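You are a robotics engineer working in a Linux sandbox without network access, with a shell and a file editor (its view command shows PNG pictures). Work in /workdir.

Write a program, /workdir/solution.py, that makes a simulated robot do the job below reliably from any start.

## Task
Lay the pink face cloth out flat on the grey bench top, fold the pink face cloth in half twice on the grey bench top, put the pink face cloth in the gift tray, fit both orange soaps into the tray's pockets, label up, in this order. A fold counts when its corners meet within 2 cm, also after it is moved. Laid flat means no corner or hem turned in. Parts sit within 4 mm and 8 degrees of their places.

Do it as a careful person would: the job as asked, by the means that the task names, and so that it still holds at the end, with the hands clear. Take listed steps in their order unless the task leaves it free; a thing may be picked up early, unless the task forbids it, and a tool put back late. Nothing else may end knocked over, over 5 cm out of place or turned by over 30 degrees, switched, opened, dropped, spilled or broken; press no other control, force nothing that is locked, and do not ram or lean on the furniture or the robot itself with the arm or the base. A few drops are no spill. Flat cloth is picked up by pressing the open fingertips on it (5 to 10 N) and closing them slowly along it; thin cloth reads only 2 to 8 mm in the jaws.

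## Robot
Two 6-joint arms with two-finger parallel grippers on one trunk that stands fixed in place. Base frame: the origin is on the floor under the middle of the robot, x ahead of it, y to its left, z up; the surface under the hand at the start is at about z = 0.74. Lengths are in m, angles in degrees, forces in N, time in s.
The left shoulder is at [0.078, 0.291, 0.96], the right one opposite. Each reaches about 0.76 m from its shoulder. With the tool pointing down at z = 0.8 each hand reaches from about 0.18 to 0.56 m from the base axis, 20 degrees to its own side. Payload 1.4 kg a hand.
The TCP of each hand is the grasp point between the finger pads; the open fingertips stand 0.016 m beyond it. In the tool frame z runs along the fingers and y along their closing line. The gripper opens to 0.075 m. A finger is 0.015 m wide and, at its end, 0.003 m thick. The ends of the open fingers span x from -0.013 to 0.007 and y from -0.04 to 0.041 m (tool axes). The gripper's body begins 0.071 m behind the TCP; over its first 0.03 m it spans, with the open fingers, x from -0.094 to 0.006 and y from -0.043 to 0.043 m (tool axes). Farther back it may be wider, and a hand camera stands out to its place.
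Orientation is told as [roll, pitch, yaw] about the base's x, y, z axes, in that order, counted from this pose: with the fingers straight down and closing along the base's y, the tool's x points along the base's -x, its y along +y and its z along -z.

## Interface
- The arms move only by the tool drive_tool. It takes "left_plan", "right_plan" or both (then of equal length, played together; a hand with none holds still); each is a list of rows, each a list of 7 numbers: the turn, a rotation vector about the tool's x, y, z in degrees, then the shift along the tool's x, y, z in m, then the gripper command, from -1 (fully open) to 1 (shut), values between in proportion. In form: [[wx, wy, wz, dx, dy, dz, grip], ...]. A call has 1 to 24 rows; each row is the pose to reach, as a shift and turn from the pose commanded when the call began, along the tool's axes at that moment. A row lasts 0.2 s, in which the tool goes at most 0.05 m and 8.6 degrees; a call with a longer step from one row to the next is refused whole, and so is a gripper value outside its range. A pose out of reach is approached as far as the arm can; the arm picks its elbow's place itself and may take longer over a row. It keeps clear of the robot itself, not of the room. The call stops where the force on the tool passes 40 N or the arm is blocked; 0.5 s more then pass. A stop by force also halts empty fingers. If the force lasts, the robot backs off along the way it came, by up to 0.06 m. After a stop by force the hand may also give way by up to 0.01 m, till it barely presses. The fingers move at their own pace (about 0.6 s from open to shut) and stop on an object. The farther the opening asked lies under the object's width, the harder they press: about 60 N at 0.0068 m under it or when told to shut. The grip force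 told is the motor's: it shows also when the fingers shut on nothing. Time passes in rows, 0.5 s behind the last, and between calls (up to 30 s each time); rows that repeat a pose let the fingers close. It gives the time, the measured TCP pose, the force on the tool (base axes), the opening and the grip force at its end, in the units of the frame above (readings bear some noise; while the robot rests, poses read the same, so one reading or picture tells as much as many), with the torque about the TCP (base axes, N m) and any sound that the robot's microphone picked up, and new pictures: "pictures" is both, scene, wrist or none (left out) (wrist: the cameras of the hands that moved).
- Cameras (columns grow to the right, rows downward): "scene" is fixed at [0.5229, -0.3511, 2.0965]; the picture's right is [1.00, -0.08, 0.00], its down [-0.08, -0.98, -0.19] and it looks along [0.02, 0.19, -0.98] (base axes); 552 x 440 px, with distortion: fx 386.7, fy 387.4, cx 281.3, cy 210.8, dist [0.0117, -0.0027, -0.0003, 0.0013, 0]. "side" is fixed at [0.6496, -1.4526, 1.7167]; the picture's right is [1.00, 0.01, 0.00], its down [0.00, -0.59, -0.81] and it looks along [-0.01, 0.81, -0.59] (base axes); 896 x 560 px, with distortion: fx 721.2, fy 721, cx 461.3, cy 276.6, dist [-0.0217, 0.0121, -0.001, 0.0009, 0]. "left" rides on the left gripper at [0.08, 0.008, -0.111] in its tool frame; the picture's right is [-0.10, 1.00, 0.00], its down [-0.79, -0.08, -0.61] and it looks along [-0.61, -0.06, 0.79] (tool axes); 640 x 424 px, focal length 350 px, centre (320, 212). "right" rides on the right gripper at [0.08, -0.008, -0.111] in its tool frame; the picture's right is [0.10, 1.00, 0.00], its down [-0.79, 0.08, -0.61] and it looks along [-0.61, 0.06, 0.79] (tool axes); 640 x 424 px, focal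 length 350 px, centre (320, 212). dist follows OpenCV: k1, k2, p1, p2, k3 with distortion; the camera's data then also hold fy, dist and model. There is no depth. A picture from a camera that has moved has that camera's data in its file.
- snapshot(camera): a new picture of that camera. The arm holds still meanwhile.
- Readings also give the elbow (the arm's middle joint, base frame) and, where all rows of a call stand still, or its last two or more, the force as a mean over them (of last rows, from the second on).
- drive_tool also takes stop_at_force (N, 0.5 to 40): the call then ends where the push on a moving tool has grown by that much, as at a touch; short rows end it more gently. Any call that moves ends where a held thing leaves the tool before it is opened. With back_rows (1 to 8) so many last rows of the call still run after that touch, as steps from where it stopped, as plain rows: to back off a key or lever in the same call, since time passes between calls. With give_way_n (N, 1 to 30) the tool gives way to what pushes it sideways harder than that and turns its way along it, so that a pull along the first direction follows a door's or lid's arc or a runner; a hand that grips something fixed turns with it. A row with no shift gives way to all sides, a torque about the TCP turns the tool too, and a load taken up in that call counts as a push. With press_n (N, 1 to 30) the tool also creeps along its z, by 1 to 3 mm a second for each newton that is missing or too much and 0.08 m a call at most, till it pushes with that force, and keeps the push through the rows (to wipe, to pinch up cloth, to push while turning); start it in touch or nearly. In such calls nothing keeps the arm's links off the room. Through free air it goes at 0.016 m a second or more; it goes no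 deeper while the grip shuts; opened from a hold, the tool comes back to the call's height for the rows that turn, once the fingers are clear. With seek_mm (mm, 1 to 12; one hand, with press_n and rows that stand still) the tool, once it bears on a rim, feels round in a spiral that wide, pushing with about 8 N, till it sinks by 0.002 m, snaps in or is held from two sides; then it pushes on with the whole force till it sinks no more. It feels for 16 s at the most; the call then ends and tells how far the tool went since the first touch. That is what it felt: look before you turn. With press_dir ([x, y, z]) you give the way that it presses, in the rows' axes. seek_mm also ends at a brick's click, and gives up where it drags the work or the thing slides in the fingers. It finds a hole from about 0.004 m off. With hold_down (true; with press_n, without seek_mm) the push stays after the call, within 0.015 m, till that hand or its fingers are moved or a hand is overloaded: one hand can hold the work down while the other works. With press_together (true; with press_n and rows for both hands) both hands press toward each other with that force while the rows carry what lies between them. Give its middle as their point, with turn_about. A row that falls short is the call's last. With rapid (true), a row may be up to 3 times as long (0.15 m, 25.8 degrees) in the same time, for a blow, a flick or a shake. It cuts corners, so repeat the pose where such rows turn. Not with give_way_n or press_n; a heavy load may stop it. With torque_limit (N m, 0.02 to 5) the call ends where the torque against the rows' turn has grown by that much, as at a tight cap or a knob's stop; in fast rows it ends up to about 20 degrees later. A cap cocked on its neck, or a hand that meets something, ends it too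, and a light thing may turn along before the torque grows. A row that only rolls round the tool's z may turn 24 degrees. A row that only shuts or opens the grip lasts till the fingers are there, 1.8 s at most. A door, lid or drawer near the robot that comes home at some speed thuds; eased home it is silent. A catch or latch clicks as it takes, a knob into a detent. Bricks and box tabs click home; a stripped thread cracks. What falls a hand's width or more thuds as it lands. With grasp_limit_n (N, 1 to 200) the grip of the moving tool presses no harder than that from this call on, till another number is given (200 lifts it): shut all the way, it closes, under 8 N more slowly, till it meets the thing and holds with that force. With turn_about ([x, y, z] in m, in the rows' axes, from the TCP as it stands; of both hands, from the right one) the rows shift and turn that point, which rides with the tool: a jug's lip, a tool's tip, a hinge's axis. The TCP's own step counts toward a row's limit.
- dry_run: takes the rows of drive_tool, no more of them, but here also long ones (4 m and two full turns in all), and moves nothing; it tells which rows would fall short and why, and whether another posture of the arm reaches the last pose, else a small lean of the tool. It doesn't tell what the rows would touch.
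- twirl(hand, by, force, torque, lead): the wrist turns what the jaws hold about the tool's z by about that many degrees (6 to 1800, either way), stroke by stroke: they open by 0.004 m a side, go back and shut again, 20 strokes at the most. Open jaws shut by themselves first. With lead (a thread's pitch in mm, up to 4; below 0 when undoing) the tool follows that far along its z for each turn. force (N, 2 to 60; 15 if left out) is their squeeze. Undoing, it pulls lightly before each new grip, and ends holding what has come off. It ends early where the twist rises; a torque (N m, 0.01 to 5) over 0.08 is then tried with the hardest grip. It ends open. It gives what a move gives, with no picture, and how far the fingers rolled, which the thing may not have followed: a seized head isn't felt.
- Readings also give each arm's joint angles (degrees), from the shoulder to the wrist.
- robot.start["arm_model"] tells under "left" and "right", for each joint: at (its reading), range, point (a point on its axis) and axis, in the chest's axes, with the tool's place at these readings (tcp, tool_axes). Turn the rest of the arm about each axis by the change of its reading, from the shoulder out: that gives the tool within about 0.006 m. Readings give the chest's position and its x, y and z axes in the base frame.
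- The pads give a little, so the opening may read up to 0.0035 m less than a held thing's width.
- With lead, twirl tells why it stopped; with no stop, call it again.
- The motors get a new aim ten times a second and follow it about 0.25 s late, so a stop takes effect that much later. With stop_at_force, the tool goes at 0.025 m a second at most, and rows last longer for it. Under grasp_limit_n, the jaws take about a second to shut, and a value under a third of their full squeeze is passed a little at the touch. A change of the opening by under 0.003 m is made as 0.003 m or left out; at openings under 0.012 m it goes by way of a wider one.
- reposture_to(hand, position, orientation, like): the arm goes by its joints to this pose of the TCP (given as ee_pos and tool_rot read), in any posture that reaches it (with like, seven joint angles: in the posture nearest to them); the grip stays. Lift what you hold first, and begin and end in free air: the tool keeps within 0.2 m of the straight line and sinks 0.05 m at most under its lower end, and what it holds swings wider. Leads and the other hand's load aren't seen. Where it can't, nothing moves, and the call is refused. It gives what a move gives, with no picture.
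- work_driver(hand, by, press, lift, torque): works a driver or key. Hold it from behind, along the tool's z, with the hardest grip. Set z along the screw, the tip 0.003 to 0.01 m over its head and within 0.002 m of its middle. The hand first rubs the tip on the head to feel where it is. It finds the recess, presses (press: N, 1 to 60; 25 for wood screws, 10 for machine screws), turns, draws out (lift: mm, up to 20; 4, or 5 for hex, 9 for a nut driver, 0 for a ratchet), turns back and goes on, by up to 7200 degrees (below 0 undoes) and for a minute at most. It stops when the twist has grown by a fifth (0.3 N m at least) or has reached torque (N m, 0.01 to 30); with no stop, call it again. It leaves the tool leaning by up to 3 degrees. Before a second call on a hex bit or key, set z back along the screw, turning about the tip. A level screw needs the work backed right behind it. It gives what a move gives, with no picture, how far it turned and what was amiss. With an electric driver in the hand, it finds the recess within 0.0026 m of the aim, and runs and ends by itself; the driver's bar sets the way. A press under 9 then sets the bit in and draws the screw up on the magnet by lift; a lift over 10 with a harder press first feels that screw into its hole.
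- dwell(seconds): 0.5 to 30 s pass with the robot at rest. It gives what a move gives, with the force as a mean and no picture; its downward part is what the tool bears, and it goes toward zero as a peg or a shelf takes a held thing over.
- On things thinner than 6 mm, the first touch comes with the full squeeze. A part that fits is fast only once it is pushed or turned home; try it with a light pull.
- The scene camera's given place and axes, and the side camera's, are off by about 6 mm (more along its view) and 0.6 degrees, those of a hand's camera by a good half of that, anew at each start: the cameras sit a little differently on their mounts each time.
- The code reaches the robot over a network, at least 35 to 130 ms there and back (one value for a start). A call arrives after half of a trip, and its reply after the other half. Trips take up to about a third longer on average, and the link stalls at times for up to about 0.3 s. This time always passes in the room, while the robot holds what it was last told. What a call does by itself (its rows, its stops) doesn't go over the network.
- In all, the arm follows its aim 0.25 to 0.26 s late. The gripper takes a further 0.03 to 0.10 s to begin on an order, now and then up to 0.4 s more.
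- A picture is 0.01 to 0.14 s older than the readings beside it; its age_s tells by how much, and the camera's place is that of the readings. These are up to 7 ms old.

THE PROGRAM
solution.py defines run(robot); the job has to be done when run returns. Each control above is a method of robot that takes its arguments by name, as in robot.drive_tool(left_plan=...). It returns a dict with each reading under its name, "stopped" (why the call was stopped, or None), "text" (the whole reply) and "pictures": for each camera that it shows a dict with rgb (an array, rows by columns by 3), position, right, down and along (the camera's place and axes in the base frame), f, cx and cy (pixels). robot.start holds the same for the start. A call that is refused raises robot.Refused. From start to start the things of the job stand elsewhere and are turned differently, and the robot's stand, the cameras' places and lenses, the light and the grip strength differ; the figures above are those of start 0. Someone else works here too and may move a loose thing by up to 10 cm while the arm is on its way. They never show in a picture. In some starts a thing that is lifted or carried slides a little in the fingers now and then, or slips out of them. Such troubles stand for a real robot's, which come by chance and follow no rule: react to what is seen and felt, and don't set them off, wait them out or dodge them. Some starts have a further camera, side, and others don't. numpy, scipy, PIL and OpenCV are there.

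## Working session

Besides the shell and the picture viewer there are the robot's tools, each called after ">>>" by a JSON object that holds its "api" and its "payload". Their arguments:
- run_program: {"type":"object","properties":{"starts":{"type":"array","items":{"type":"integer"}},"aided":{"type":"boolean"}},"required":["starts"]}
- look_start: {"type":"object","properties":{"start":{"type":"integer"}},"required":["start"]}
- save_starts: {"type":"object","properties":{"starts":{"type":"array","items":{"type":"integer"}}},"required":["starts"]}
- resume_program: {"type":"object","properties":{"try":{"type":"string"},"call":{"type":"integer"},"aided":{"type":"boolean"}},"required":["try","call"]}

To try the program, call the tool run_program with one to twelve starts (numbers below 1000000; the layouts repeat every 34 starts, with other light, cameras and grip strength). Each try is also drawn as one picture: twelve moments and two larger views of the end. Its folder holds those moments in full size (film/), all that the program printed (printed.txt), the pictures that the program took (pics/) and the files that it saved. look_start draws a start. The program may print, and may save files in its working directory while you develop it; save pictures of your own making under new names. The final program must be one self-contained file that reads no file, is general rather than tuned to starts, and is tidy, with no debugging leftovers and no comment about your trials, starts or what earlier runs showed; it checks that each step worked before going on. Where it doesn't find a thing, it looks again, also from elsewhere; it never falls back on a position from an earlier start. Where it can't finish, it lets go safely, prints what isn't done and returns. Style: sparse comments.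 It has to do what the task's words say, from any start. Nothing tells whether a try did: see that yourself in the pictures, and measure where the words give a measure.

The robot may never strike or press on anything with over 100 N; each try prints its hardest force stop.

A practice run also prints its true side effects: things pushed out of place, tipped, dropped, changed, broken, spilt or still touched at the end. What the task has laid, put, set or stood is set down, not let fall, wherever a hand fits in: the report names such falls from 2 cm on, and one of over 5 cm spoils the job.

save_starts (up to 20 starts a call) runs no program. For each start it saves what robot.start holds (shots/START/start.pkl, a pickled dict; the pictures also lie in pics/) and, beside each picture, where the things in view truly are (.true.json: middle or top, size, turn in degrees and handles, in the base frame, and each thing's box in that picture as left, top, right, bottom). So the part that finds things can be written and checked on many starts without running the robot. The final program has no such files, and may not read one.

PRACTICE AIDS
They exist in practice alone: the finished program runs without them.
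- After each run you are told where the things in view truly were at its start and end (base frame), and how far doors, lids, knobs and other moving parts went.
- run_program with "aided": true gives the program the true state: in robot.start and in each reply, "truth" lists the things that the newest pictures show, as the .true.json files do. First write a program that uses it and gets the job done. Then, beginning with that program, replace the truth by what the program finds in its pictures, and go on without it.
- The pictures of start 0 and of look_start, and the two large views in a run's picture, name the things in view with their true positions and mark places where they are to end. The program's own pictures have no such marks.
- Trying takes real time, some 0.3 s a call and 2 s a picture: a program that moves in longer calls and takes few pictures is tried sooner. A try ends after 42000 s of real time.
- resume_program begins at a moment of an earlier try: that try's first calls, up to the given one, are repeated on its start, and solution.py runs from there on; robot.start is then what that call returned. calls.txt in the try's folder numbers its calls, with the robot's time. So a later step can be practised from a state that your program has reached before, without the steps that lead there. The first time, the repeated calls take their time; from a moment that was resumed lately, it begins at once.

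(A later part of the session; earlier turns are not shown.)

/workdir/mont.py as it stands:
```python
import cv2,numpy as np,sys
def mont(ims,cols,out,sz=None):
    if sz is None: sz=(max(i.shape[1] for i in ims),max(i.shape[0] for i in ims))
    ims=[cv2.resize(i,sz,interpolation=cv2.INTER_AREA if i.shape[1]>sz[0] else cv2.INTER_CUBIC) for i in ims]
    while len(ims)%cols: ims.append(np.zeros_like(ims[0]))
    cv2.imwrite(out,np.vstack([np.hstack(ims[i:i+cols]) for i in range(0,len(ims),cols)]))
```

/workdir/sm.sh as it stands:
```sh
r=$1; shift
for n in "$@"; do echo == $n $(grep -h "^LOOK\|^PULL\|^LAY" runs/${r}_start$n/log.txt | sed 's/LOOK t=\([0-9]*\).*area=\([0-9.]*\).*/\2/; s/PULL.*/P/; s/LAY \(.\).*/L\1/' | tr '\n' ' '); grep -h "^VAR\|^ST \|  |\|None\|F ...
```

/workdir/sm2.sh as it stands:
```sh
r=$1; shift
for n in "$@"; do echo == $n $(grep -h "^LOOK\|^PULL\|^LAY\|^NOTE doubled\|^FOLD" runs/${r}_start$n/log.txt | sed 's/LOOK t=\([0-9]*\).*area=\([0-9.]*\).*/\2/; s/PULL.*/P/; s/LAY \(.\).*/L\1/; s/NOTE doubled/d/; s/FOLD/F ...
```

```bash
cd /workdir; sh sm2.sh 041 1 2 3 4 5 9 10 12 19 22 26 29
```

```text
== 1 0.43 P 0.82 P 0.59 Le 0.74 Le d 0.76 Le d 0.76 Lc 0.77 Lc d 0.75 P 0.76 P 0.70
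  | [stopped in row 3 (left hand): the held thing left the tool; the commanded pose is now the measured one]
  | EXC Traceback (most recent call last):
    raise Failed(the cloth does not lie flat)
<run_path>.Failed: the cloth does not lie flat
== 2 0.37 P 0.76 Lc 0.98 F1 0.51 F2 0.27 0.26 0.25 0.25
ST fold1 B-A[3,-7] C-D[14,-12] z [3,13,12,4] top 25 t=131
ST fold2 B[-7,-4] C[-18,8] D[-5,18] max=22 z [3,8,17,29] top 43 t=171
STOW low
  pinch   t=191 r rot=[ 40.  -9. -13.] F=[-4. -7. 15.] w=0.0102 ff=47.9
ST held B[3,-13] C[3,-7] D[3,8] max=21 z [3,11,18,40] top 42 t=192
ST stow B[-27,-4] C[-36,2] D[-30,15] max=36 z [8,8,9,23] top 40 t=213
BED along -69.0 83.0 across -81.0 55.0 -0.014 
STOW arc
  pinch   t=231 r rot=[ 38.  -7. -24.] F=[-8. -3. 13.] w=0.0078 ff=21.7
ST held B[-26,-3] C[-38,2] D[-33,6] max=38 z [8,8,8,34] top 41 t=232
NOTE thin 0.0077
ST stow B[-22,0] C[-33,1] D[-28,6] max=33 z [8,8,10,20] top 44 t=240
BED along -62.0 87.0 across -82.0 56.0 -0.01 
STOW high
ST held B[-24,-4] C[-36,5] D[-32,7] max=37 z [8,8,8,33] top 44 t=259
NOTE thin 0.0067
ST stow B[-21,-5] C[-36,1] D[-35,6] max=36 z [8,8,8,18] top 47 t=268
BED along -52.0 87.0 across -83.0 55.0 -0.009 
== 3 0.37 P 0.45 P 0.64 P 0.63 P 0.63 P 0.66 P 0.61 Le d 0.59 Le d 0.55 P 0.72
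  | [stopped in row 7 (left hand): the held thing left the tool; the commanded pose is now the measured one]
  pinch   t=186 r rot=[ -5. -22.  75.] F=[-7. -5. 11.] w=0.0086 ff=26.0
  pinch   t=210 r rot=[ -6. -21.  72.] F=[-7. -6. 11.] w=0.008 ff=49.8
  | EXC Traceback (most recent call last):
    raise Failed(the cloth does not lie flat)
<run_path>.Failed: the cloth does not lie flat
== 4 0.49 P 0.74 Le 1.01 F1 0.52 F2 0.26 0.26 0.26 0.27 0.27 0.27
ST fold1 B-A[-10,-5] C-D[-14,-7] z [3,14,16,3] top 21 t=114
ST fold2 B[-4,9] C[-10,17] D[3,7] max=20 z [3,11,21,23] top 44 t=151
STOW high
  pinch   t=171 r rot=[41. -4.  0.] F=[-5. -6. 15.] w=0.009 ff=52.8
ST held B[0,4] C[9,6] D[8,-5] max=11 z [3,10,23,41] top 44 t=172
NOTE thin 0.0085
ST stow B[-5,3] C[-10,11] D[5,-3] max=21 z [3,7,11,20] top 45 t=183
BED along 248.0 397.0 across -41.0 101.0 0.296 
STOW high
  pinch   t=202 r rot=[41. -6. -2.] F=[-6. -7. 15.] w=0.0092 ff=53.0
ST held B[9,-7] C[6,1] D[9,-11] max=14 z [3,9,15,40] top 46 t=203
NOTE thin 0.009
ST stow B[-4,-2] C[-10,5] D[8,-7] max=22 z [3,8,11,21] top 45 t=214
BED along 257.0 413.0 across -53.0 96.0 0.303 
STOW high
  pinch   t=233 r rot=[ 42. -12.  -3.] F=[-5. -6. 14.] w=0.0107 ff=52.8
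ST held B[7,-10] C[5,-2] D[6,-12] max=14 z [4,12,18,45] top 48 t=234
ST stow B[-18,3] C[-26,13] D[-16,-3] max=29 z [8,8,8,21] top 44 t=254
BED along -40.0 104.0 across -66.0 78.0 0.006 
STOW arc
  pinch   t=276 r rot=[40.  0. 10.] F=[-0. -3. 14.] w=0.0088 ff=52.7
ST held B[-3,5] C[-5,12] D[-15,2] max=15 z [10,10,14,39] top 44 t=277
NOTE thin 0.0085
ST stow B[-18,3] C[-28,14] D[-19,-3] max=31 z [8,8,8,22] top 45 t=285
BED along -43.0 104.0 across -66.0 79.0 0.007 
STOW low
  pinch   t=307 r rot=[40.  0. 10.] F=[ 5. -5. 15.] w=0.0088 ff=31.1
ST held B[-6,5] C[-8,15] D[-17,6] max=18 z [8,8,14,38] top 43 t=308
NOTE thin 0.0088
ST stow B[-19,6] C[-31,15] D[-22,-2] max=34 z [8,8,8,22] top 44 t=315
BED along -44.0 105.0 across -67.0 78.0 0.007 
== 5 0.41 P 0.81 P 0.82 Le 1.03 F1 0.54 F2 0.28 0.28 0.28 0.28 0.28
ST fold1 B-A[-12,-5] C-D[-25,-9] z [3,13,17,3] top 26 t=137
ST fold2 B[-5,12] C[-10,26] D[9,9] max=28 z [3,12,22,26] top 43 t=176
STOW low
  pinch   t=196 r rot=[41. -4.  4.] F=[-7. -7. 14.] w=0.0084 ff=55.4
ST held B[14,-3] C[6,14] D[11,-3] max=18 z [3,13,35,38] top 44 t=197
NOTE thin 0.0082
ST stow B[-5,7] C[-10,22] D[9,2] max=28 z [3,10,20,22] top 41 t=206
BED along 198.0 358.0 across 68.0 222.0 0.216 
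STOW low
  pinch   t=225 r rot=[39. -6.  2.] F=[-7. -7. 14.] w=0.0103 ff=52.5
ST held B[2,11] C[-7,22] D[3,1] max=22 z [4,9,39,40] top 41 t=226
ST stow B[-7,11] C[-12,25] D[2,1] max=28 z [8,11,25,25] top 46 t=246
BED along -57.0 93.0 across -85.0 67.0 -0.004 
STOW high
  pinch   t=264 r rot=[ 38.  -4. -31.] F=[-11.  -2.  14.] w=0.0088 ff=55.7
ST held B[-6,12] C[-9,18] D[0,-6] max=25 z [12,12,40,39] top 40 t=264
NOTE thin 0.0088
ST stow B[-7,8] C[-12,22] D[0,-4] max=29 z [8,12,25,22] top 44 t=273
BED along -56.0 92.0 across -85.0 67.0 -0.005 
STOW arc
  pinch   t=290 r rot=[ 38.  -4. -30.] F=[-11.  -2.  15.] w=0.009 ff=55.9
ST held B[-4,12] C[-8,13] D[0,-9] max=23 z [12,9,41,39] top 42 t=291
NOTE thin 0.009
ST stow B[-9,9] C[-13,22] D[1,-5] max=30 z [8,12,24,19] top 43 t=299
BED along -58.0 90.0 across -85.0 67.0 -0.006 
== 9 0.39 P 0.80 P 0.82 Lc 0.98 F1 0.52 F2 0.52 F2 0.27 0.27 0.25 0.26 0.26
ST fold1 B-A[6,-9] C-D[16,-17] z [3,14,10,3] top 25 t=151
NOTE thin 0.0058
ST fold2 B-A[-9,-6] C-D[-11,-13] z [3,14,11,3] top 24 t=172
ST fold2 B[-8,-7] C[-15,4] D[-1,18] max=26 z [3,11,25,30] top 49 t=211
STOW arc
  pinch   t=234 r rot=[ 44. -21. -22.] F=[-3. -7. 14.] w=0.0093 ff=52.1
ST held B[-8,-7] C[-13,4] D[7,8] max=21 z [3,4,10,47] top 47 t=234
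NOTE thin 0.0086
ST stow B[-9,-10] C[-18,-3] D[-4,7] max=18 z [3,7,16,25] top 39 t=246
BED along 193.0 343.0 across 68.0 212.0 0.295 
STOW arc
  sight right None [-21.   2.] 0.88
  pinch   t=269 r rot=[ 44. -25. -26.] F=[-4. -6. 13.] w=0.0096 ff=51.4
ST held B[-15,-8] C[-21,-1] D[1,5] max=22 z [14,11,10,52] top 52 t=270
ST stow B[13,-35] C[-2,-31] D[7,-22] max=37 z [8,8,10,30] top 48 t=291
BED along -36.0 98.0 across -85.0 55.0 0.002 
STOW low
  sight right None [-6.  1.] 0.7
  pinch   t=312 r rot=[ 45. -23.  10.] F=[-7. -4. 10.] w=0.0102 ff=51.0
ST held B[-13,-31] C[-17,-21] D[-6,-20] max=33 z [13,16,9,49] top 50 t=314
ST stow B[-7,-24] C[-23,-23] D[-14,-15] max=33 z [8,8,8,26] top 43 t=333
BED along -43.0 100.0 across -60.0 81.0 0.003 
STOW high
  pinch   t=353 r rot=[ 44. -26.  12.] F=[ 1. -4. 12.] w=0.0086 ff=49.3
ST held B[-10,-14] C[-21,-5] D[5,-5] max=26 z [8,8,8,52] top 52 t=354
NOTE thin 0.0086
ST stow B[-7,-16] C[-21,-15] D[-12,-10] max=26 z [8,8,8,29] top 41 t=363
BED along -42.0 102.0 across -60.0 82.0 0.005 
== 10 0.39 P 0.81 P 0.86 Le 1.01 F1 0.52 F2 0.27 0.27 0.27 0.26 0.26 0.26
ST fold1 B-A[-5,-12] C-D[1,-12] z [3,15,15,3] top 25 t=134
ST fold2 B[-10,4] C[-16,8] D[0,19] max=19 z [3,8,19,33] top 39 t=173
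STOW high
  pinch   t=194 r rot=[41.  1. -1.] F=[-5. -6. 15.] w=0.0085 ff=28.4
ST held B[-7,1] C[-11,6] D[-5,17] max=18 z [3,4,12,32] top 44 t=194
NOTE thin 0.008
ST stow B[-9,-1] C[-17,-1] D[-5,8] max=17 z [3,6,12,27] top 42 t=205
BED along 220.0 367.0 across 93.0 233.0 0.323 
STOW high
  pinch   t=226 r rot=[41. -2. -1.] F=[-5. -6. 15.] w=0.0092 ff=51.0
ST held B[9,-8] C[1,-6] D[4,1] max=12 z [3,11,14,39] top 41 t=227
NOTE thin 0.0088
ST stow B[-8,-1] C[-16,-1] D[-2,4] max=16 z [3,7,12,24] top 40 t=238
BED along 231.0 382.0 across 77.0 221.0 0.321 
STOW high
  pinch   t=260 r rot=[42. -9. -3.] F=[-5. -6. 15.] w=0.0092 ff=51.0
ST held B[3,-6] C[-2,-3] D[7,-3] max=9 z [4,8,9,43] top 43 t=261
ST stow B[-25,-10] C[-38,-10] D[-30,-9] max=39 z [8,8,9,24] top 38 t=282
BED along -52.0 89.0 across -80.0 59.0 -0.007 
STOW low
  pinch   t=300 r rot=[ 39.   2. -48.] F=[-13.  -4.  19.] w=0.008 ff=23.2
ST held B[-21,-10] C[-31,-9] D[-22,-15] max=33 z [7,15,12,35] top 38 t=301
NOTE thin 0.0073
ST stow B[-25,-13] C[-41,-16] D[-27,-19] max=44 z [8,8,10,21] top 38 t=309
BED along -57.0 88.0 across -92.0 59.0 -0.005 
STOW arc
  sight right None [-1.  0.] 0.9
  pinch   t=326 r rot=[ 38.  -1. -45.] F=[-14.  -4.  18.] w=0.0075 ff=29.3
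ST held B[-25,-12] C[-38,-8] D[-20,-24] max=38 z [7,8,8,23] top 41 t=327
NOTE thin 0.007
ST stow B[-24,-13] C[-40,-19] D[-14,-25] max=44 z [7,8,10,23] top 41 t=335
BED along -59.0 88.0 across -98.0 58.0 0.001 
== 12 0.38 P 0.38 P 0.38 P 0.68 Le d 0.70 Le d 0.73 P 0.60 Le 1.01 F1 0.51 F2 0.52 F2 0.51 F2 0.52 F2 0.27 0.27
  sight left None [0. 0.] 0.29
  sight left None [0. 0.] 0.33
  | [stopped in row 5 (left hand): the held thing left the tool; the commanded pose is now the measured one]
  pinch   t=58 r rot=[  7. -34.  57.] F=[ 1. -1.  7.] w=0.0082 ff=46.0
ST fold1 B-A[-14,-11] C-D[0,-12] z [3,10,19,3] top 23 t=220
NOTE thin 0.0053
ST fold2 B-A[-13,10] C-D[-8,-2] z [3,10,17,3] top 22 t=248
NOTE thin 0.0041
ST fold2 B-A[-14,10] C-D[-6,-5] z [3,10,16,3] top 22 t=271
NOTE thin 0.0044
ST fold2 B-A[-13,9] C-D[-6,-5] z [3,10,14,3] top 22 t=296
ST fold2 B[-9,12] C[-11,1] D[2,10] max=16 z [3,8,13,32] top 41 t=339
STOW low
  sight right None [ 6. 29.] 0.87
  pinch   t=360 r rot=[ 47. -20. -14.] F=[-5. -7. 15.] w=0.0078 ff=28.9
ST held B[-7,15] C[-5,-1] D[7,6] max=16 z [3,14,21,42] top 42 t=361
NOTE thin 0.0071
ST stow B[-8,13] C[-10,-1] D[2,2] max=15 z [3,7,11,29] top 40 t=374
BED along 332.0 476.0 across -116.0 24.0 0.364 
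  | EXC Traceback (most recent call last):
== 19 0.37 P 0.88 P 1.01 Le 1.02 F1 0.54 F2 0.53 F2 0.29 0.29 0.28 0.27 0.27 0.27
  | [stopped in row 3 (left hand): the force on the tool passed its limit at 40 N (the readings are from after the stop)
ST fold1 B-A[-12,-14] C-D[-5,-15] z [3,10,13,3] top 22 t=134
NOTE thin 0.0046
ST fold2 B-A[-14,11] C-D[-11,2] z [3,10,11,3] top 19 t=155
ST fold2 B[-12,12] C[-19,20] D[-8,21] max=28 z [3,10,16,25] top 40 t=194
STOW arc
  pinch   t=214 r rot=[40. -5.  3.] F=[-6. -7. 15.] w=0.0087 ff=44.0
ST held B[-11,13] C[-14,19] D[-2,11] max=24 z [3,8,12,39] top 48 t=215
NOTE thin 0.0079
ST stow B[-13,9] C[-18,9] D[-4,8] max=20 z [3,9,14,23] top 42 t=226
BED along 299.0 468.0 across -24.0 146.0 0.34 
STOW arc
  pinch   t=250 r rot=[ 42. -10.   8.] F=[-6. -7. 14.] w=0.0092 ff=53.4
ST held B[1,6] C[-3,10] D[4,2] max=10 z [3,12,14,41] top 46 t=250
NOTE thin 0.0087
ST stow B[-9,4] C[-17,6] D[-3,6] max=18 z [3,8,11,25] top 40 t=262
BED along 313.0 487.0 across -33.0 139.0 0.359 
STOW arc
  pinch   t=290 r rot=[ 44. -16.   6.] F=[-6. -7. 15.] w=0.0095 ff=53.7
ST held B[-6,4] C[-8,15] D[-7,3] max=17 z [9,12,7,39] top 48 t=290
ST stow B[-15,-16] C[-30,-2] D[-23,-15] max=30 z [7,11,11,31] top 46 t=310
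BED along -69.0 80.0 across -87.0 64.0 -0.01 
STOW high
  sight right None [25. 13.] 0.83
  pinch   t=329 r rot=[ 42.   0. -26.] F=[-4. -2. 14.] w=0.01 ff=53.1
ST held B[-13,-16] C[-9,-5] D[-21,-10] max=25 z [7,8,9,32] top 44 t=329
ST stow B[-16,-6] C[-32,6] D[-28,-5] max=33 z [8,8,8,21] top 42 t=348
BED along -72.0 81.0 across -48.0 93.0 -0.005 
STOW low
  sight right None [21. 11.] 0.89
  pinch   t=366 r rot=[ 44.   1. -18.] F=[-3. -5. 15.] w=0.007 ff=42.4
ST held B[-10,3] C[-17,8] D[-31,-1] max=31 z [7,10,8,41] top 42 t=367
NOTE thin 0.0069
ST stow B[-25,-8] C[-44,4] D[-35,-14] max=44 z [8,8,8,17] top 43 t=374
BED along -74.0 80.0 across -49.0 94.0 -0.004 
== 22 0.36 P 0.58 Le 0.94 Le 0.99 F1 0.51 F2 0.26 0.25 0.25 0.25
ST fold1 B-A[-7,-9] C-D[-3,-14] z [4,14,10,5] top 18 t=154
ST fold2 B[-9,5] C[-17,7] D[-9,12] max=18 z [3,9,19,24] top 40 t=196
STOW high
  pinch   t=215 r rot=[40.  0. -0.] F=[-5. -5. 13.] w=0.0118 ff=55.7
ST held B[-5,1] C[-7,1] D[-3,6] max=7 z [4,16,23,38] top 38 t=216
ST stow B[-36,7] C[-50,7] D[-45,12] max=51 z [8,8,10,18] top 61 t=237
BED along -82.0 81.0 across -25.0 107.0 0.009 
STOW arc
  pinch   t=254 r rot=[ 35.  -2. -45.] F=[-12.  -2.  17.] w=0.0082 ff=34.2
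ST held B[-35,9] C[-48,16] D[-41,9] max=48 z [8,8,8,29] top 59 t=255
NOTE thin 0.0068
ST stow B[-36,7] C[-51,4] D[-44,5] max=51 z [8,8,9,18] top 60 t=263
BED along -88.0 81.0 across -25.0 100.0 0.003 
STOW low
ST held B[-36,12] C[-51,18] D[-47,5] max=52 z [8,8,8,31] top 59 t=281
NOTE thin 0.0061
ST stow B[-35,7] C[-52,-1] D[-47,-3] max=52 z [8,8,10,18] top 58 t=289
BED along -92.0 81.0 across -26.0 99.0 0.003 
== 26 0.36 P 0.48 P 0.72 P 0.92 Le 1.01 F1 0.50 F2 0.27 0.27 0.27 0.27 0.27
ST fold1 B-A[9,-3] C-D[2,-7] z [3,11,14,3] top 23 t=181
ST fold2 B[-3,-10] C[-11,1] D[3,3] max=14 z [3,8,15,23] top 47 t=221
STOW low
  pinch   t=246 r rot=[42. -5. -4.] F=[-5. -6. 15.] w=0.0085 ff=49.0
ST held B[-5,-9] C[-13,0] D[-11,2] max=13 z [4,6,15,30] top 46 t=247
NOTE thin 0.0085
ST stow B[-3,-12] C[-13,-5] D[1,-4] max=14 z [3,7,12,23] top 44 t=258
BED along 417.0 563.0 across -82.0 62.0 0.463 
STOW low
  pinch   t=288 r rot=[ 43. -10.  -5.] F=[-6. -7. 15.] w=0.0107 ff=49.0
ST held B[-7,-9] C[-9,8] D[-10,-1] max=17 z [2,7,3,36] top 48 t=289
ST stow B[-9,-11] C[-20,-2] D[-8,-4] max=20 z [8,9,10,27] top 46 t=310
BED along -70.0 82.0 across -97.0 44.0 -0.003 
STOW high
  pinch   t=332 r rot=[ 39.  -1. -16.] F=[ 4. -8. 10.] w=0.007 ff=21.5
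ST held B[-9,-13] C[-15,0] D[-16,0] max=16 z [7,8,15,28] top 39 t=332
NOTE thin 0.0067
ST stow B[-9,-12] C[-18,-1] D[-11,-4] max=18 z [8,10,15,25] top 42 t=340
BED along -71.0 80.0 across -97.0 44.0 -0.003 
STOW arc
  pinch   t=357 r rot=[ 38.  -0. -15.] F=[ 2. -7. 10.] w=0.0081 ff=26.5
ST held B[-8,-11] C[-5,-2] D[-10,-9] max=14 z [7,8,17,37] top 48 t=358
NOTE thin 0.0078
ST stow B[-7,-10] C[-20,-4] D[-11,-9] max=20 z [8,10,14,26] top 40 t=365
BED along -73.0 75.0 across -97.0 41.0 -0.003 
== 29 0.41 P 0.76 Le 1.03 F1 0.51 F2 0.27 0.27 0.27 0.27
ST fold1 B-A[4,-8] C-D[-2,-9] z [3,19,19,3] top 24 t=107
ST fold2 B[-8,-6] C[-11,-2] D[7,-4] max=18 z [3,9,18,28] top 42 t=145
STOW arc
  pinch   t=166 r rot=[40. -5. -4.] F=[-5. -7. 15.] w=0.0099 ff=50.1
ST held B[3,-12] C[-2,-10] D[-4,-8] max=12 z [3,11,24,39] top 45 t=166
ST stow B[-5,-3] C[-31,12] D[-16,5] max=33 z [8,8,21,37] top 44 t=186
BED along -78.0 74.0 across -79.0 74.0 -0.019 
STOW low
  sight right None [-12.   2.] 0.85
  pinch   t=206 r rot=[ 35.  -6. -16.] F=[ 5. -8.  8.] w=0.0084 ff=50.5
ST held B[-12,1] C[-8,17] D[-6,10] max=19 z [8,21,28,35] top 43 t=206
NOTE thin 0.0081
ST stow B[-15,1] C[-25,20] D[-12,9] max=32 z [8,10,19,31] top 43 t=213
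BED along -80.0 74.0 across -79.0 75.0 -0.018 
STOW high
  sight right None [-18.   1.] 0.93
  pinch   t=230 r rot=[ 36.  -7. -18.] F=[ 4. -7.  7.] w=0.009 ff=45.6
ST held B[-11,4] C[-13,18] D[-14,17] max=21 z [8,20,22,41] top 42 t=231
NOTE thin 0.0088
ST stow B[-16,4] C[-25,23] D[-13,11] max=34 z [8,10,13,29] top 41 t=238
BED along -80.0 72.0 across -80.0 74.0 -0.017 
```

```bash
cd /workdir; for d in runs/040_start*; do echo == $d; grep -h "^ST \(fold2\|stow\|square\|held\|down\|over\)\|CORNER\|^BED" $d/log.txt | sed 's/np.float64//g; s/ A \[[^]]*\]//; s/, /,/g' | cut -c1-130; done; grep -n "square\|CORNER" v/e_cloth_040.py src/x27.py | head -20
```

```text
== runs/040_start0
ST fold2 B[2,-5] C[5,-7] D[-4,8] max=17 z [3,8,19,25] top 46 t=177
ST held B[4,4] C[5,8] D[-12,0] max=18 z [3,8,19,25] top 43 t=243
ST over B[23,14] C[35,16] D[43,23] max=49 z [46,46,48,83] top 185 t=248
ST down B[31,17] C[42,15] D[11,20] max=45 z [2,5,17,33] top 41 t=252
ST stow B[32,15] C[40,12] D[9,20] max=41 z [2,7,20,33] top 41 t=262
ST held B[27,17] C[31,14] D[-1,21] max=34 z [2,10,23,30] top 40 t=292
ST over B[24,27] C[39,22] D[36,37] max=51 z [63,62,62,114] top 202 t=298
ST down B[23,17] C[34,13] D[-3,28] max=40 z [7,18,27,37] top 50 t=303
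ST stow B[22,16] C[34,11] D[-2,29] max=40 z [7,18,27,36] top 41 t=310
CORNER [-0.004  0.039] [ 0.527 -0.196  0.774]
ST square B[23,20] C[38,15] D[6,34] max=41 z [7,10,17,29] top 36 t=339
== runs/040_start1
== runs/040_start11
ST fold2 B[3,-7] C[16,-11] D[8,2] max=19 z [3,8,15,28] top 39 t=143
ST held B[8,2] C[13,17] D[-2,13] max=21 z [3,8,14,28] top 38 t=215
ST over B[18,21] C[32,26] D[42,34] max=54 z [54,66,64,98] top 193 t=219
ST down B[19,25] C[28,30] D[2,39] max=41 z [2,5,17,24] top 39 t=224
ST stow B[18,26] C[27,30] D[2,39] max=41 z [2,6,17,24] top 39 t=234
ST held B[15,27] C[24,33] D[-2,41] max=41 z [2,6,17,24] top 39 t=285
ST over B[20,23] C[37,21] D[38,33] max=50 z [60,72,68,102] top 201 t=292
ST down B[19,21] C[38,26] D[6,39] max=46 z [7,12,15,32] top 44 t=297
ST down B[25,21] C[43,24] D[20,38] max=50 z [7,9,9,30] top 45 t=298
ST stow B[25,21] C[43,24] D[20,38] max=50 z [7,10,9,31] top 45 t=306
CORNER [0.006 0.042] [ 0.502 -0.322  0.774]
ST square B[26,21] C[43,23] D[26,50] max=57 z [7,8,9,18] top 38 t=330
== runs/040_start13
ST fold2 B-A[-11,-17] C-D[16,-19] z [3,13,8,3] D [453,307] top 24 t=204
ST fold2 B-A[-11,-17] C-D[14,-15] z [3,13,10,3] D [453,313] top 23 t=226
ST fold2 B[-11,-16] C[13,-3] D[6,7] max=29 z [3,5,11,21] top 42 t=267
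ST held B[15,-10] C[4,15] D[-7,12] max=31 z [3,5,10,19] top 40 t=336
ST over B[20,6] C[29,14] D[38,14] max=40 z [47,59,71,89] top 190 t=340
ST down B[18,10] C[8,14] D[-5,14] max=23 z [2,17,27,29] top 41 t=345
ST stow B[16,5] C[8,9] D[-5,11] max=22 z [2,17,27,29] top 40 t=354
ST held B[4,-3] C[-3,2] D[-18,2] max=22 z [3,11,20,24] top 41 t=386
ST over B[19,18] C[36,10] D[41,13] max=43 z [58,74,85,111] top 204 t=392
ST down B[26,15] C[33,5] D[16,11] max=34 z [7,18,25,36] top 51 t=397
ST stow B[26,14] C[33,5] D[17,9] max=33 z [7,18,25,36] top 50 t=405
CORNER [-0.005  0.046] [ 0.529 -0.172  0.775]
ST square B[23,17] C[29,14] D[13,22] max=32 z [7,13,23,31] top 41 t=425
== runs/040_start14
ST fold2 B[-8,-10] C[12,-13] D[6,-3] max=19 z [3,7,9,27] top 40 t=148
ST held B[10,-7] C[12,12] D[0,9] max=18 z [3,8,9,24] top 38 t=212
ST over B[21,14] C[33,18] D[43,20] max=48 z [57,68,71,94] top 197 t=217
ST down B[14,3] C[21,10] D[4,13] max=23 z [3,5,13,23] top 52 t=222
ST stow B[13,2] C[19,10] D[4,13] max=21 z [3,5,13,24] top 46 t=231
ST held B[13,5] C[17,13] D[-1,13] max=20 z [3,6,14,24] top 41 t=264
ST over B[14,13] C[25,14] D[29,22] max=36 z [68,75,75,103] top 205 t=272
ST down B[13,23] C[21,26] D[-2,31] max=33 z [7,13,30,33] top 65 t=277
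ST stow B[13,24] C[21,26] D[-1,30] max=33 z [7,13,30,34] top 56 t=284
CORNER [0.001 0.071] [ 0.571 -0.397  0.778]
ST square B[25,24] C[37,27] D[23,38] max=46 z [7,8,19,24] top 41 t=312
== runs/040_start16
ST fold2 B-A[-1,-10] C-D[3,-9] z [3,11,12,3] D [456,271] top 23 t=141
ST fold2 B[-1,-10] C[-1,-12] D[-8,3] max=17 z [3,8,16,24] top 38 t=182
ST held B[9,0] C[9,1] D[-6,-2] max=16 z [3,8,16,26] top 39 t=251
ST over B[27,7] C[39,6] D[46,18] max=50 z [46,44,45,78] top 187 t=256
ST down B[16,-6] C[22,-10] D[-7,-1] max=31 z [3,3,14,26] top 44 t=261
ST stow B[15,-7] C[20,-10] D[-7,0] max=30 z [3,3,15,26] top 44 t=270
ST held B[15,-7] C[20,-10] D[-11,0] max=32 z [3,3,15,24] top 44 t=306
ST over B[22,16] C[44,17] D[44,28] max=52 z [61,64,68,107] top 201 t=315
ST down B[19,20] C[27,16] D[-3,24] max=31 z [7,20,34,37] top 55 t=319
ST down B[19,20] C[28,16] D[-3,25] max=33 z [7,19,34,35] top 55 t=321
ST stow B[19,20] C[28,16] D[-3,25] max=33 z [7,19,34,35] top 47 t=328
CORNER [0.001 0.036] [ 0.495 -0.445  0.775]
ST square B[20,21] C[32,19] D[1,33] max=38 z [7,15,27,33] top 44 t=354
== runs/040_start17
ST fold2 B[-8,-7] C[5,-6] D[8,3] max=20 z [3,10,19,26] top 40 t=152
ST held B[7,-9] C[6,6] D[-7,11] max=23 z [3,9,18,23] top 38 t=217
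ST over B[32,8] C[47,13] D[45,27] max=52 z [37,42,45,74] top 181 t=222
ST down B[12,-12] C[42,-5] D[16,8] max=42 z [3,3,9,21] top 49 t=227
ST stow B[36,-18] C[42,-11] D[19,6] max=43 z [3,3,11,19] top 43 t=236
ST held B[37,-16] C[43,-9] D[20,7] max=44 z [3,3,10,18] top 42 t=268
ST over B[33,7] C[54,1] D[56,19] max=59 z [56,59,61,90] top 198 t=276
ST down B[62,-5] C[71,-3] D[43,22] max=71 z [8,20,38,54] top 68 t=281
ST stow B[62,-6] C[68,-5] D[39,20] max=68 z [8,25,45,55] top 67 t=288
CORNER [-0.027  0.031] [ 0.502 -0.351  0.774]
ST square B[68,-46] C[80,-46] D[71,-17] max=92 z [8,14,30,35] top 55 t=306
== runs/040_start20
ST fold2 B[7,-11] C[11,-9] D[-19,-6] max=31 z [3,9,18,33] top 40 t=160
ST held B[13,5] C[9,10] D[-2,-14] max=26 z [3,8,16,32] top 35 t=227
ST over B[27,-1] C[36,-7] D[33,-25] max=42 z [63,60,70,89] top 190 t=231
ST down B[23,6] C[26,-6] D[13,-22] max=29 z [3,7,15,23] top 41 t=236
ST stow B[24,4] C[24,-7] D[10,-23] max=31 z [3,7,16,23] top 46 t=246
ST held B[23,3] C[22,-9] D[6,-24] max=32 z [3,8,16,23] top 43 t=276
ST over B[5,13] C[30,-6] D[34,-19] max=43 z [72,77,86,112] top 209 t=282
ST down B[9,14] C[24,-7] D[7,-17] max=31 z [8,11,22,29] top 53 t=287
ST stow B[9,14] C[24,-7] D[7,-17] max=31 z [8,11,21,29] top 49 t=295
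CORNER [-0.046  0.037] [ 0.465 -0.3    0.772]
ST square B[7,21] C[32,16] D[18,13] max=36 z [7,8,8,20] top 44 t=322
== runs/040_start21
ST fold2 B-A[-5,-10] C-D[-3,-8] z [3,14,10,3] D [445,272] top 22 t=156
ST fold2 B-A[-5,-8] C-D[-2,-6] z [3,15,10,3] D [445,284] top 22 t=184
ST fold2 B[-4,-7] C[12,-7] D[9,7] max=19 z [3,9,18,20] top 37 t=222
ST held B[7,-5] C[9,11] D[-7,16] max=24 z [3,8,17,20] top 37 t=289
ST over B[17,5] C[32,4] D[35,17] max=39 z [56,62,67,98] top 196 t=294
ST down B[12,1] C[17,2] D[-13,18] max=34 z [3,8,19,20] top 45 t=298
ST stow B[12,2] C[16,3] D[-11,18] max=31 z [3,8,19,20] top 46 t=307
ST held B[11,4] C[14,4] D[-17,16] max=34 z [3,8,20,19] top 37 t=341
ST over B[17,12] C[32,5] D[30,27] max=40 z [54,69,70,116] top 201 t=348
ST down B[13,-1] C[17,-5] D[-18,17] max=41 z [8,14,36,22] top 52 t=352
ST down B[13,-1] C[17,-5] D[-13,18] max=37 z [8,14,37,24] top 52 t=354
ST stow B[13,-1] C[18,-4] D[-8,17] max=34 z [8,14,38,24] top 52 t=361
CORNER [-0.008  0.021] [ 0.501 -0.308  0.776]
ST square B[12,-1] C[16,-5] D[-5,17] max=31 z [8,13,37,28] top 51 t=387
== runs/040_start23
ST fold2 B[22,5] C[34,-1] D[16,16] max=34 z [3,3,4,25] top 39 t=170
ST held B[-1,23] C[5,34] D[-18,25] max=34 z [3,3,3,24] top 37 t=244
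ST over B[1,17] C[12,22] D[31,25] max=40 z [37,47,48,91] top 183 t=249
ST down B[20,22] C[26,28] D[-3,29] max=38 z [2,3,12,27] top 44 t=254
ST stow B[18,23] C[24,30] D[-7,30] max=39 z [2,3,12,26] top 46 t=265
ST held B[17,23] C[23,30] D[-9,29] max=37 z [2,3,13,26] top 47 t=297
ST over B[5,18] C[20,16] D[24,21] max=32 z [50,55,56,111] top 189 t=305
ST down B[21,6] C[27,14] D[-12,16] max=39 z [35,22,34,52] top 64 t=309
ST stow B[23,6] C[26,15] D[-14,17] max=40 z [35,25,37,51] top 58 t=317
CORNER [-0.055  0.029] [ 0.516 -0.362  0.772]
ST square B[23,6] C[26,15] D[-14,17] max=40 z [35,25,37,51] top 58 t=336
== runs/040_start6
ST fold2 B[-4,0] C[-13,-12] D[-4,7] max=21 z [3,9,19,25] top 39 t=268
ST held B[0,-4] C[10,-9] D[-14,0] max=26 z [3,9,19,23] top 41 t=336
ST over B[31,7] C[44,-4] D[48,9] max=49 z [42,51,48,81] top 185 t=340
ST down B[25,4] C[33,-6] D[4,8] max=34 z [2,19,26,30] top 47 t=345
ST stow B[6,-3] C[14,-13] D[-15,0] max=32 z [3,10,18,24] top 44 t=354
ST held B[5,-4] C[14,-14] D[-14,-1] max=32 z [3,10,18,24] top 43 t=407
ST over B[28,3] C[37,-12] D[41,7] max=42 z [49,60,56,91] top 194 t=414
ST down B[26,-3] C[30,-14] D[14,4] max=33 z [8,22,40,29] top 50 t=418
ST stow B[26,-4] C[29,-16] D[13,2] max=34 z [8,23,38,29] top 48 t=426
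CORNER [0.    0.051] [ 0.45  -0.251  0.775]
ST square B[26,-3] C[26,-8] D[15,19] max=29 z [8,8,28,24] top 42 t=451
== runs/040_start7
ST fold2 B[6,-10] C[19,-16] D[7,5] max=25 z [3,8,10,25] top 41 t=158
ST held B[7,8] C[12,21] D[-7,8] max=24 z [3,8,9,26] top 42 t=228
ST over B[9,14] C[22,18] D[35,17] max=39 z [62,63,62,96] top 199 t=232
ST down B[8,9] C[17,10] D[-7,7] max=24 z [3,8,15,25] top 48 t=237
ST stow B[7,9] C[17,10] D[-6,6] max=24 z [3,8,15,26] top 43 t=247
ST held B[7,9] C[16,10] D[-14,9] max=30 z [3,8,14,27] top 42 t=277
ST over B[17,11] C[29,6] D[33,15] max=36 z [63,75,72,115] top 206 t=284
ST down B[10,8] C[22,3] D[-13,13] max=36 z [8,13,20,30] top 52 t=288
ST stow B[10,8] C[22,3] D[-11,12] max=35 z [8,12,20,29] top 45 t=296
CORNER [-0.022  0.051] [ 0.503 -0.302  0.767]
ST square B[20,22] C[34,21] D[2,35] max=40 z [7,8,12,20] top 39 t=321
v/e_cloth_040.py:227:            square = wrap(bearing(left_of(self.ahead)) - bearing(side))
v/e_cloth_040.py:228:            if abs(square) > 68:
v/e_cloth_040.py:238:                finals = [tool(yaw_of(R) + square, 12) for _, R in options[hand]]
v/e_cloth_040.py:246:                cost = 0.2 * cost + 0.1 * abs(square) + (0 if by_edge else VAR['corner'] + 20 * (pair[0] is b))
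v/e_cloth_040.py:247:                yield cost, spots, {h: tool(yaw_of(turns[h]) + square, 12) for h in HANDS}
src/x27.py:44:    log('CORNER',move.round(3),job.tray[0].round(3))
src/x27.py:47:    o=job.look(); dev_state('square',w,side); log('  tray now',job.tray[0].round(3))
```

```bash
cd /workdir; ls runs/042_start9 runs/042_start9/pics | head -60; cat runs/042_start9/log.txt | cut -c1-200; cat mm.py; ls v | head -80; ls runs/041_start4
```

```text
runs/042_start9:
calls.txt
film
film.png
log.txt
pics
printed.txt
solution.py

runs/042_start9/pics:
104_left.json
104_left.png
104_right.json
104_right.png
105_left.json
105_left.png
105_right.json
105_right.png
107_left.json
107_left.png
107_right.json
107_right.png
108_left.json
108_left.png
108_right.json
108_right.png
109_left.json
109_left.png
109_right.json
109_right.png
110_left.json
110_left.png
110_right.json
110_right.png
111_left.json
111_left.png
111_right.json
111_right.png
112_left.json
112_left.png
112_right.json
112_right.png
113_left.json
113_left.png
113_right.json
113_right.png
TR start L tip [448, 329, 12] C [436, 344, 18] D [482, 363, 4] sh [0, 0] | R tip [457, 101, 14] B [455, 92, 14] A [482, 101, 5] sh [0, 0] top 28
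TR 0.014 0 L tip [448, 331, 13] C [435, 342, 20] D [487, 365, 3] sh [0, 0] | R tip [458, 102, 9] B [455, 92, 6] A [478, 99, 3] sh [0, 0] top 24
TR 0.022 0 L tip [464, 333, 16] C [448, 346, 17] D [500, 364, 3] sh [0, 0] | R tip [467, 104, 11] B [466, 93, 24] A [482, 99, 3] sh [0, 0] top 34
TR 0.03 0 L tip [473, 334, 17] C [467, 336, 47] D [508, 363, 3] sh [0, 0] | R tip [471, 102, 13] B [476, 92, 23] A [481, 99, 3] sh [0, 0] top 47
TR 0.038 0 L tip [477, 334, 18] C [478, 335, 52] D [508, 363, 3] sh [0, 0] | R tip [476, 103, 14] B [485, 90, 17] A [482, 99, 3] sh [0, 0] top 52
TR 0.046 0 L tip [482, 333, 19] C [490, 336, 51] D [509, 363, 3] sh [0, 0] | R tip [480, 104, 15] B [486, 91, 17] A [484, 100, 3] sh [0, 0] top 51
TR 0.046 0.009 L tip [482, 333, 22] C [490, 336, 51] D [509, 363, 3] sh [0, 0] | R tip [480, 103, 17] B [486, 91, 16] A [484, 100, 3] sh [0, 0] top 51
TR 0.046 0.022 L tip [476, 333, 33] C [486, 337, 52] D [508, 363, 3] sh [0, 0] | R tip [477, 100, 25] B [488, 90, 15] A [482, 98, 3] sh [0, 0] top 52
TR 0.046 0.047 L tip [474, 332, 56] C [516, 344, 34] D [508, 363, 3] sh [0, 0] | R tip [477, 99, 51] B [488, 90, 15] A [482, 98, 3] sh [0, 0] top 34
import cv2,sys
from mont import mont
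ims=[]
for a in sys.argv[2:]:
    run,*ns=a.split(',')
    for n in ns:
        import glob
        f=glob.glob(f'runs/{run}/pics/{n}*.png')[0]; im=cv2.imread(f)
        if 'scene' in f:
            import numpy as np
            h=cv2.cvtColor(im,cv2.COLOR_BGR2LAB)[...,1].astype(int); h=cv2.blur(h.astype(np.float32),(15,15)); y,x=np.unravel_index(h.argmax(),h.shape)
            im=cv2.resize(cv2.getRectSubPix(im,(150,100),(float(x),float(y))),(640,424),interpolation=cv2.INTER_CUBIC)
        elif 'side' not in f: im=im[::-1,::-1].copy()
        cv2.putText(im,run[4:]+' '+n,(3,24),0,0.8,(0,0,255),2); ims.append(im)
mont(ims,int(sys.argv[1]),'v/m0.png',(400,265))
a.png
an5.pkl
b.png
e_cloth_014.py
e_cloth_016.py
e_cloth_021.py
e_cloth_026.py
e_cloth_028.py
e_cloth_037.py
e_cloth_039.py
e_cloth_040.py
folds.pkl
folds.txt
m0.png
m1.png
m2.png
r4.npy
src_010
calls.txt
film.png
log.txt
printed.txt
shots.json
solution.py
```

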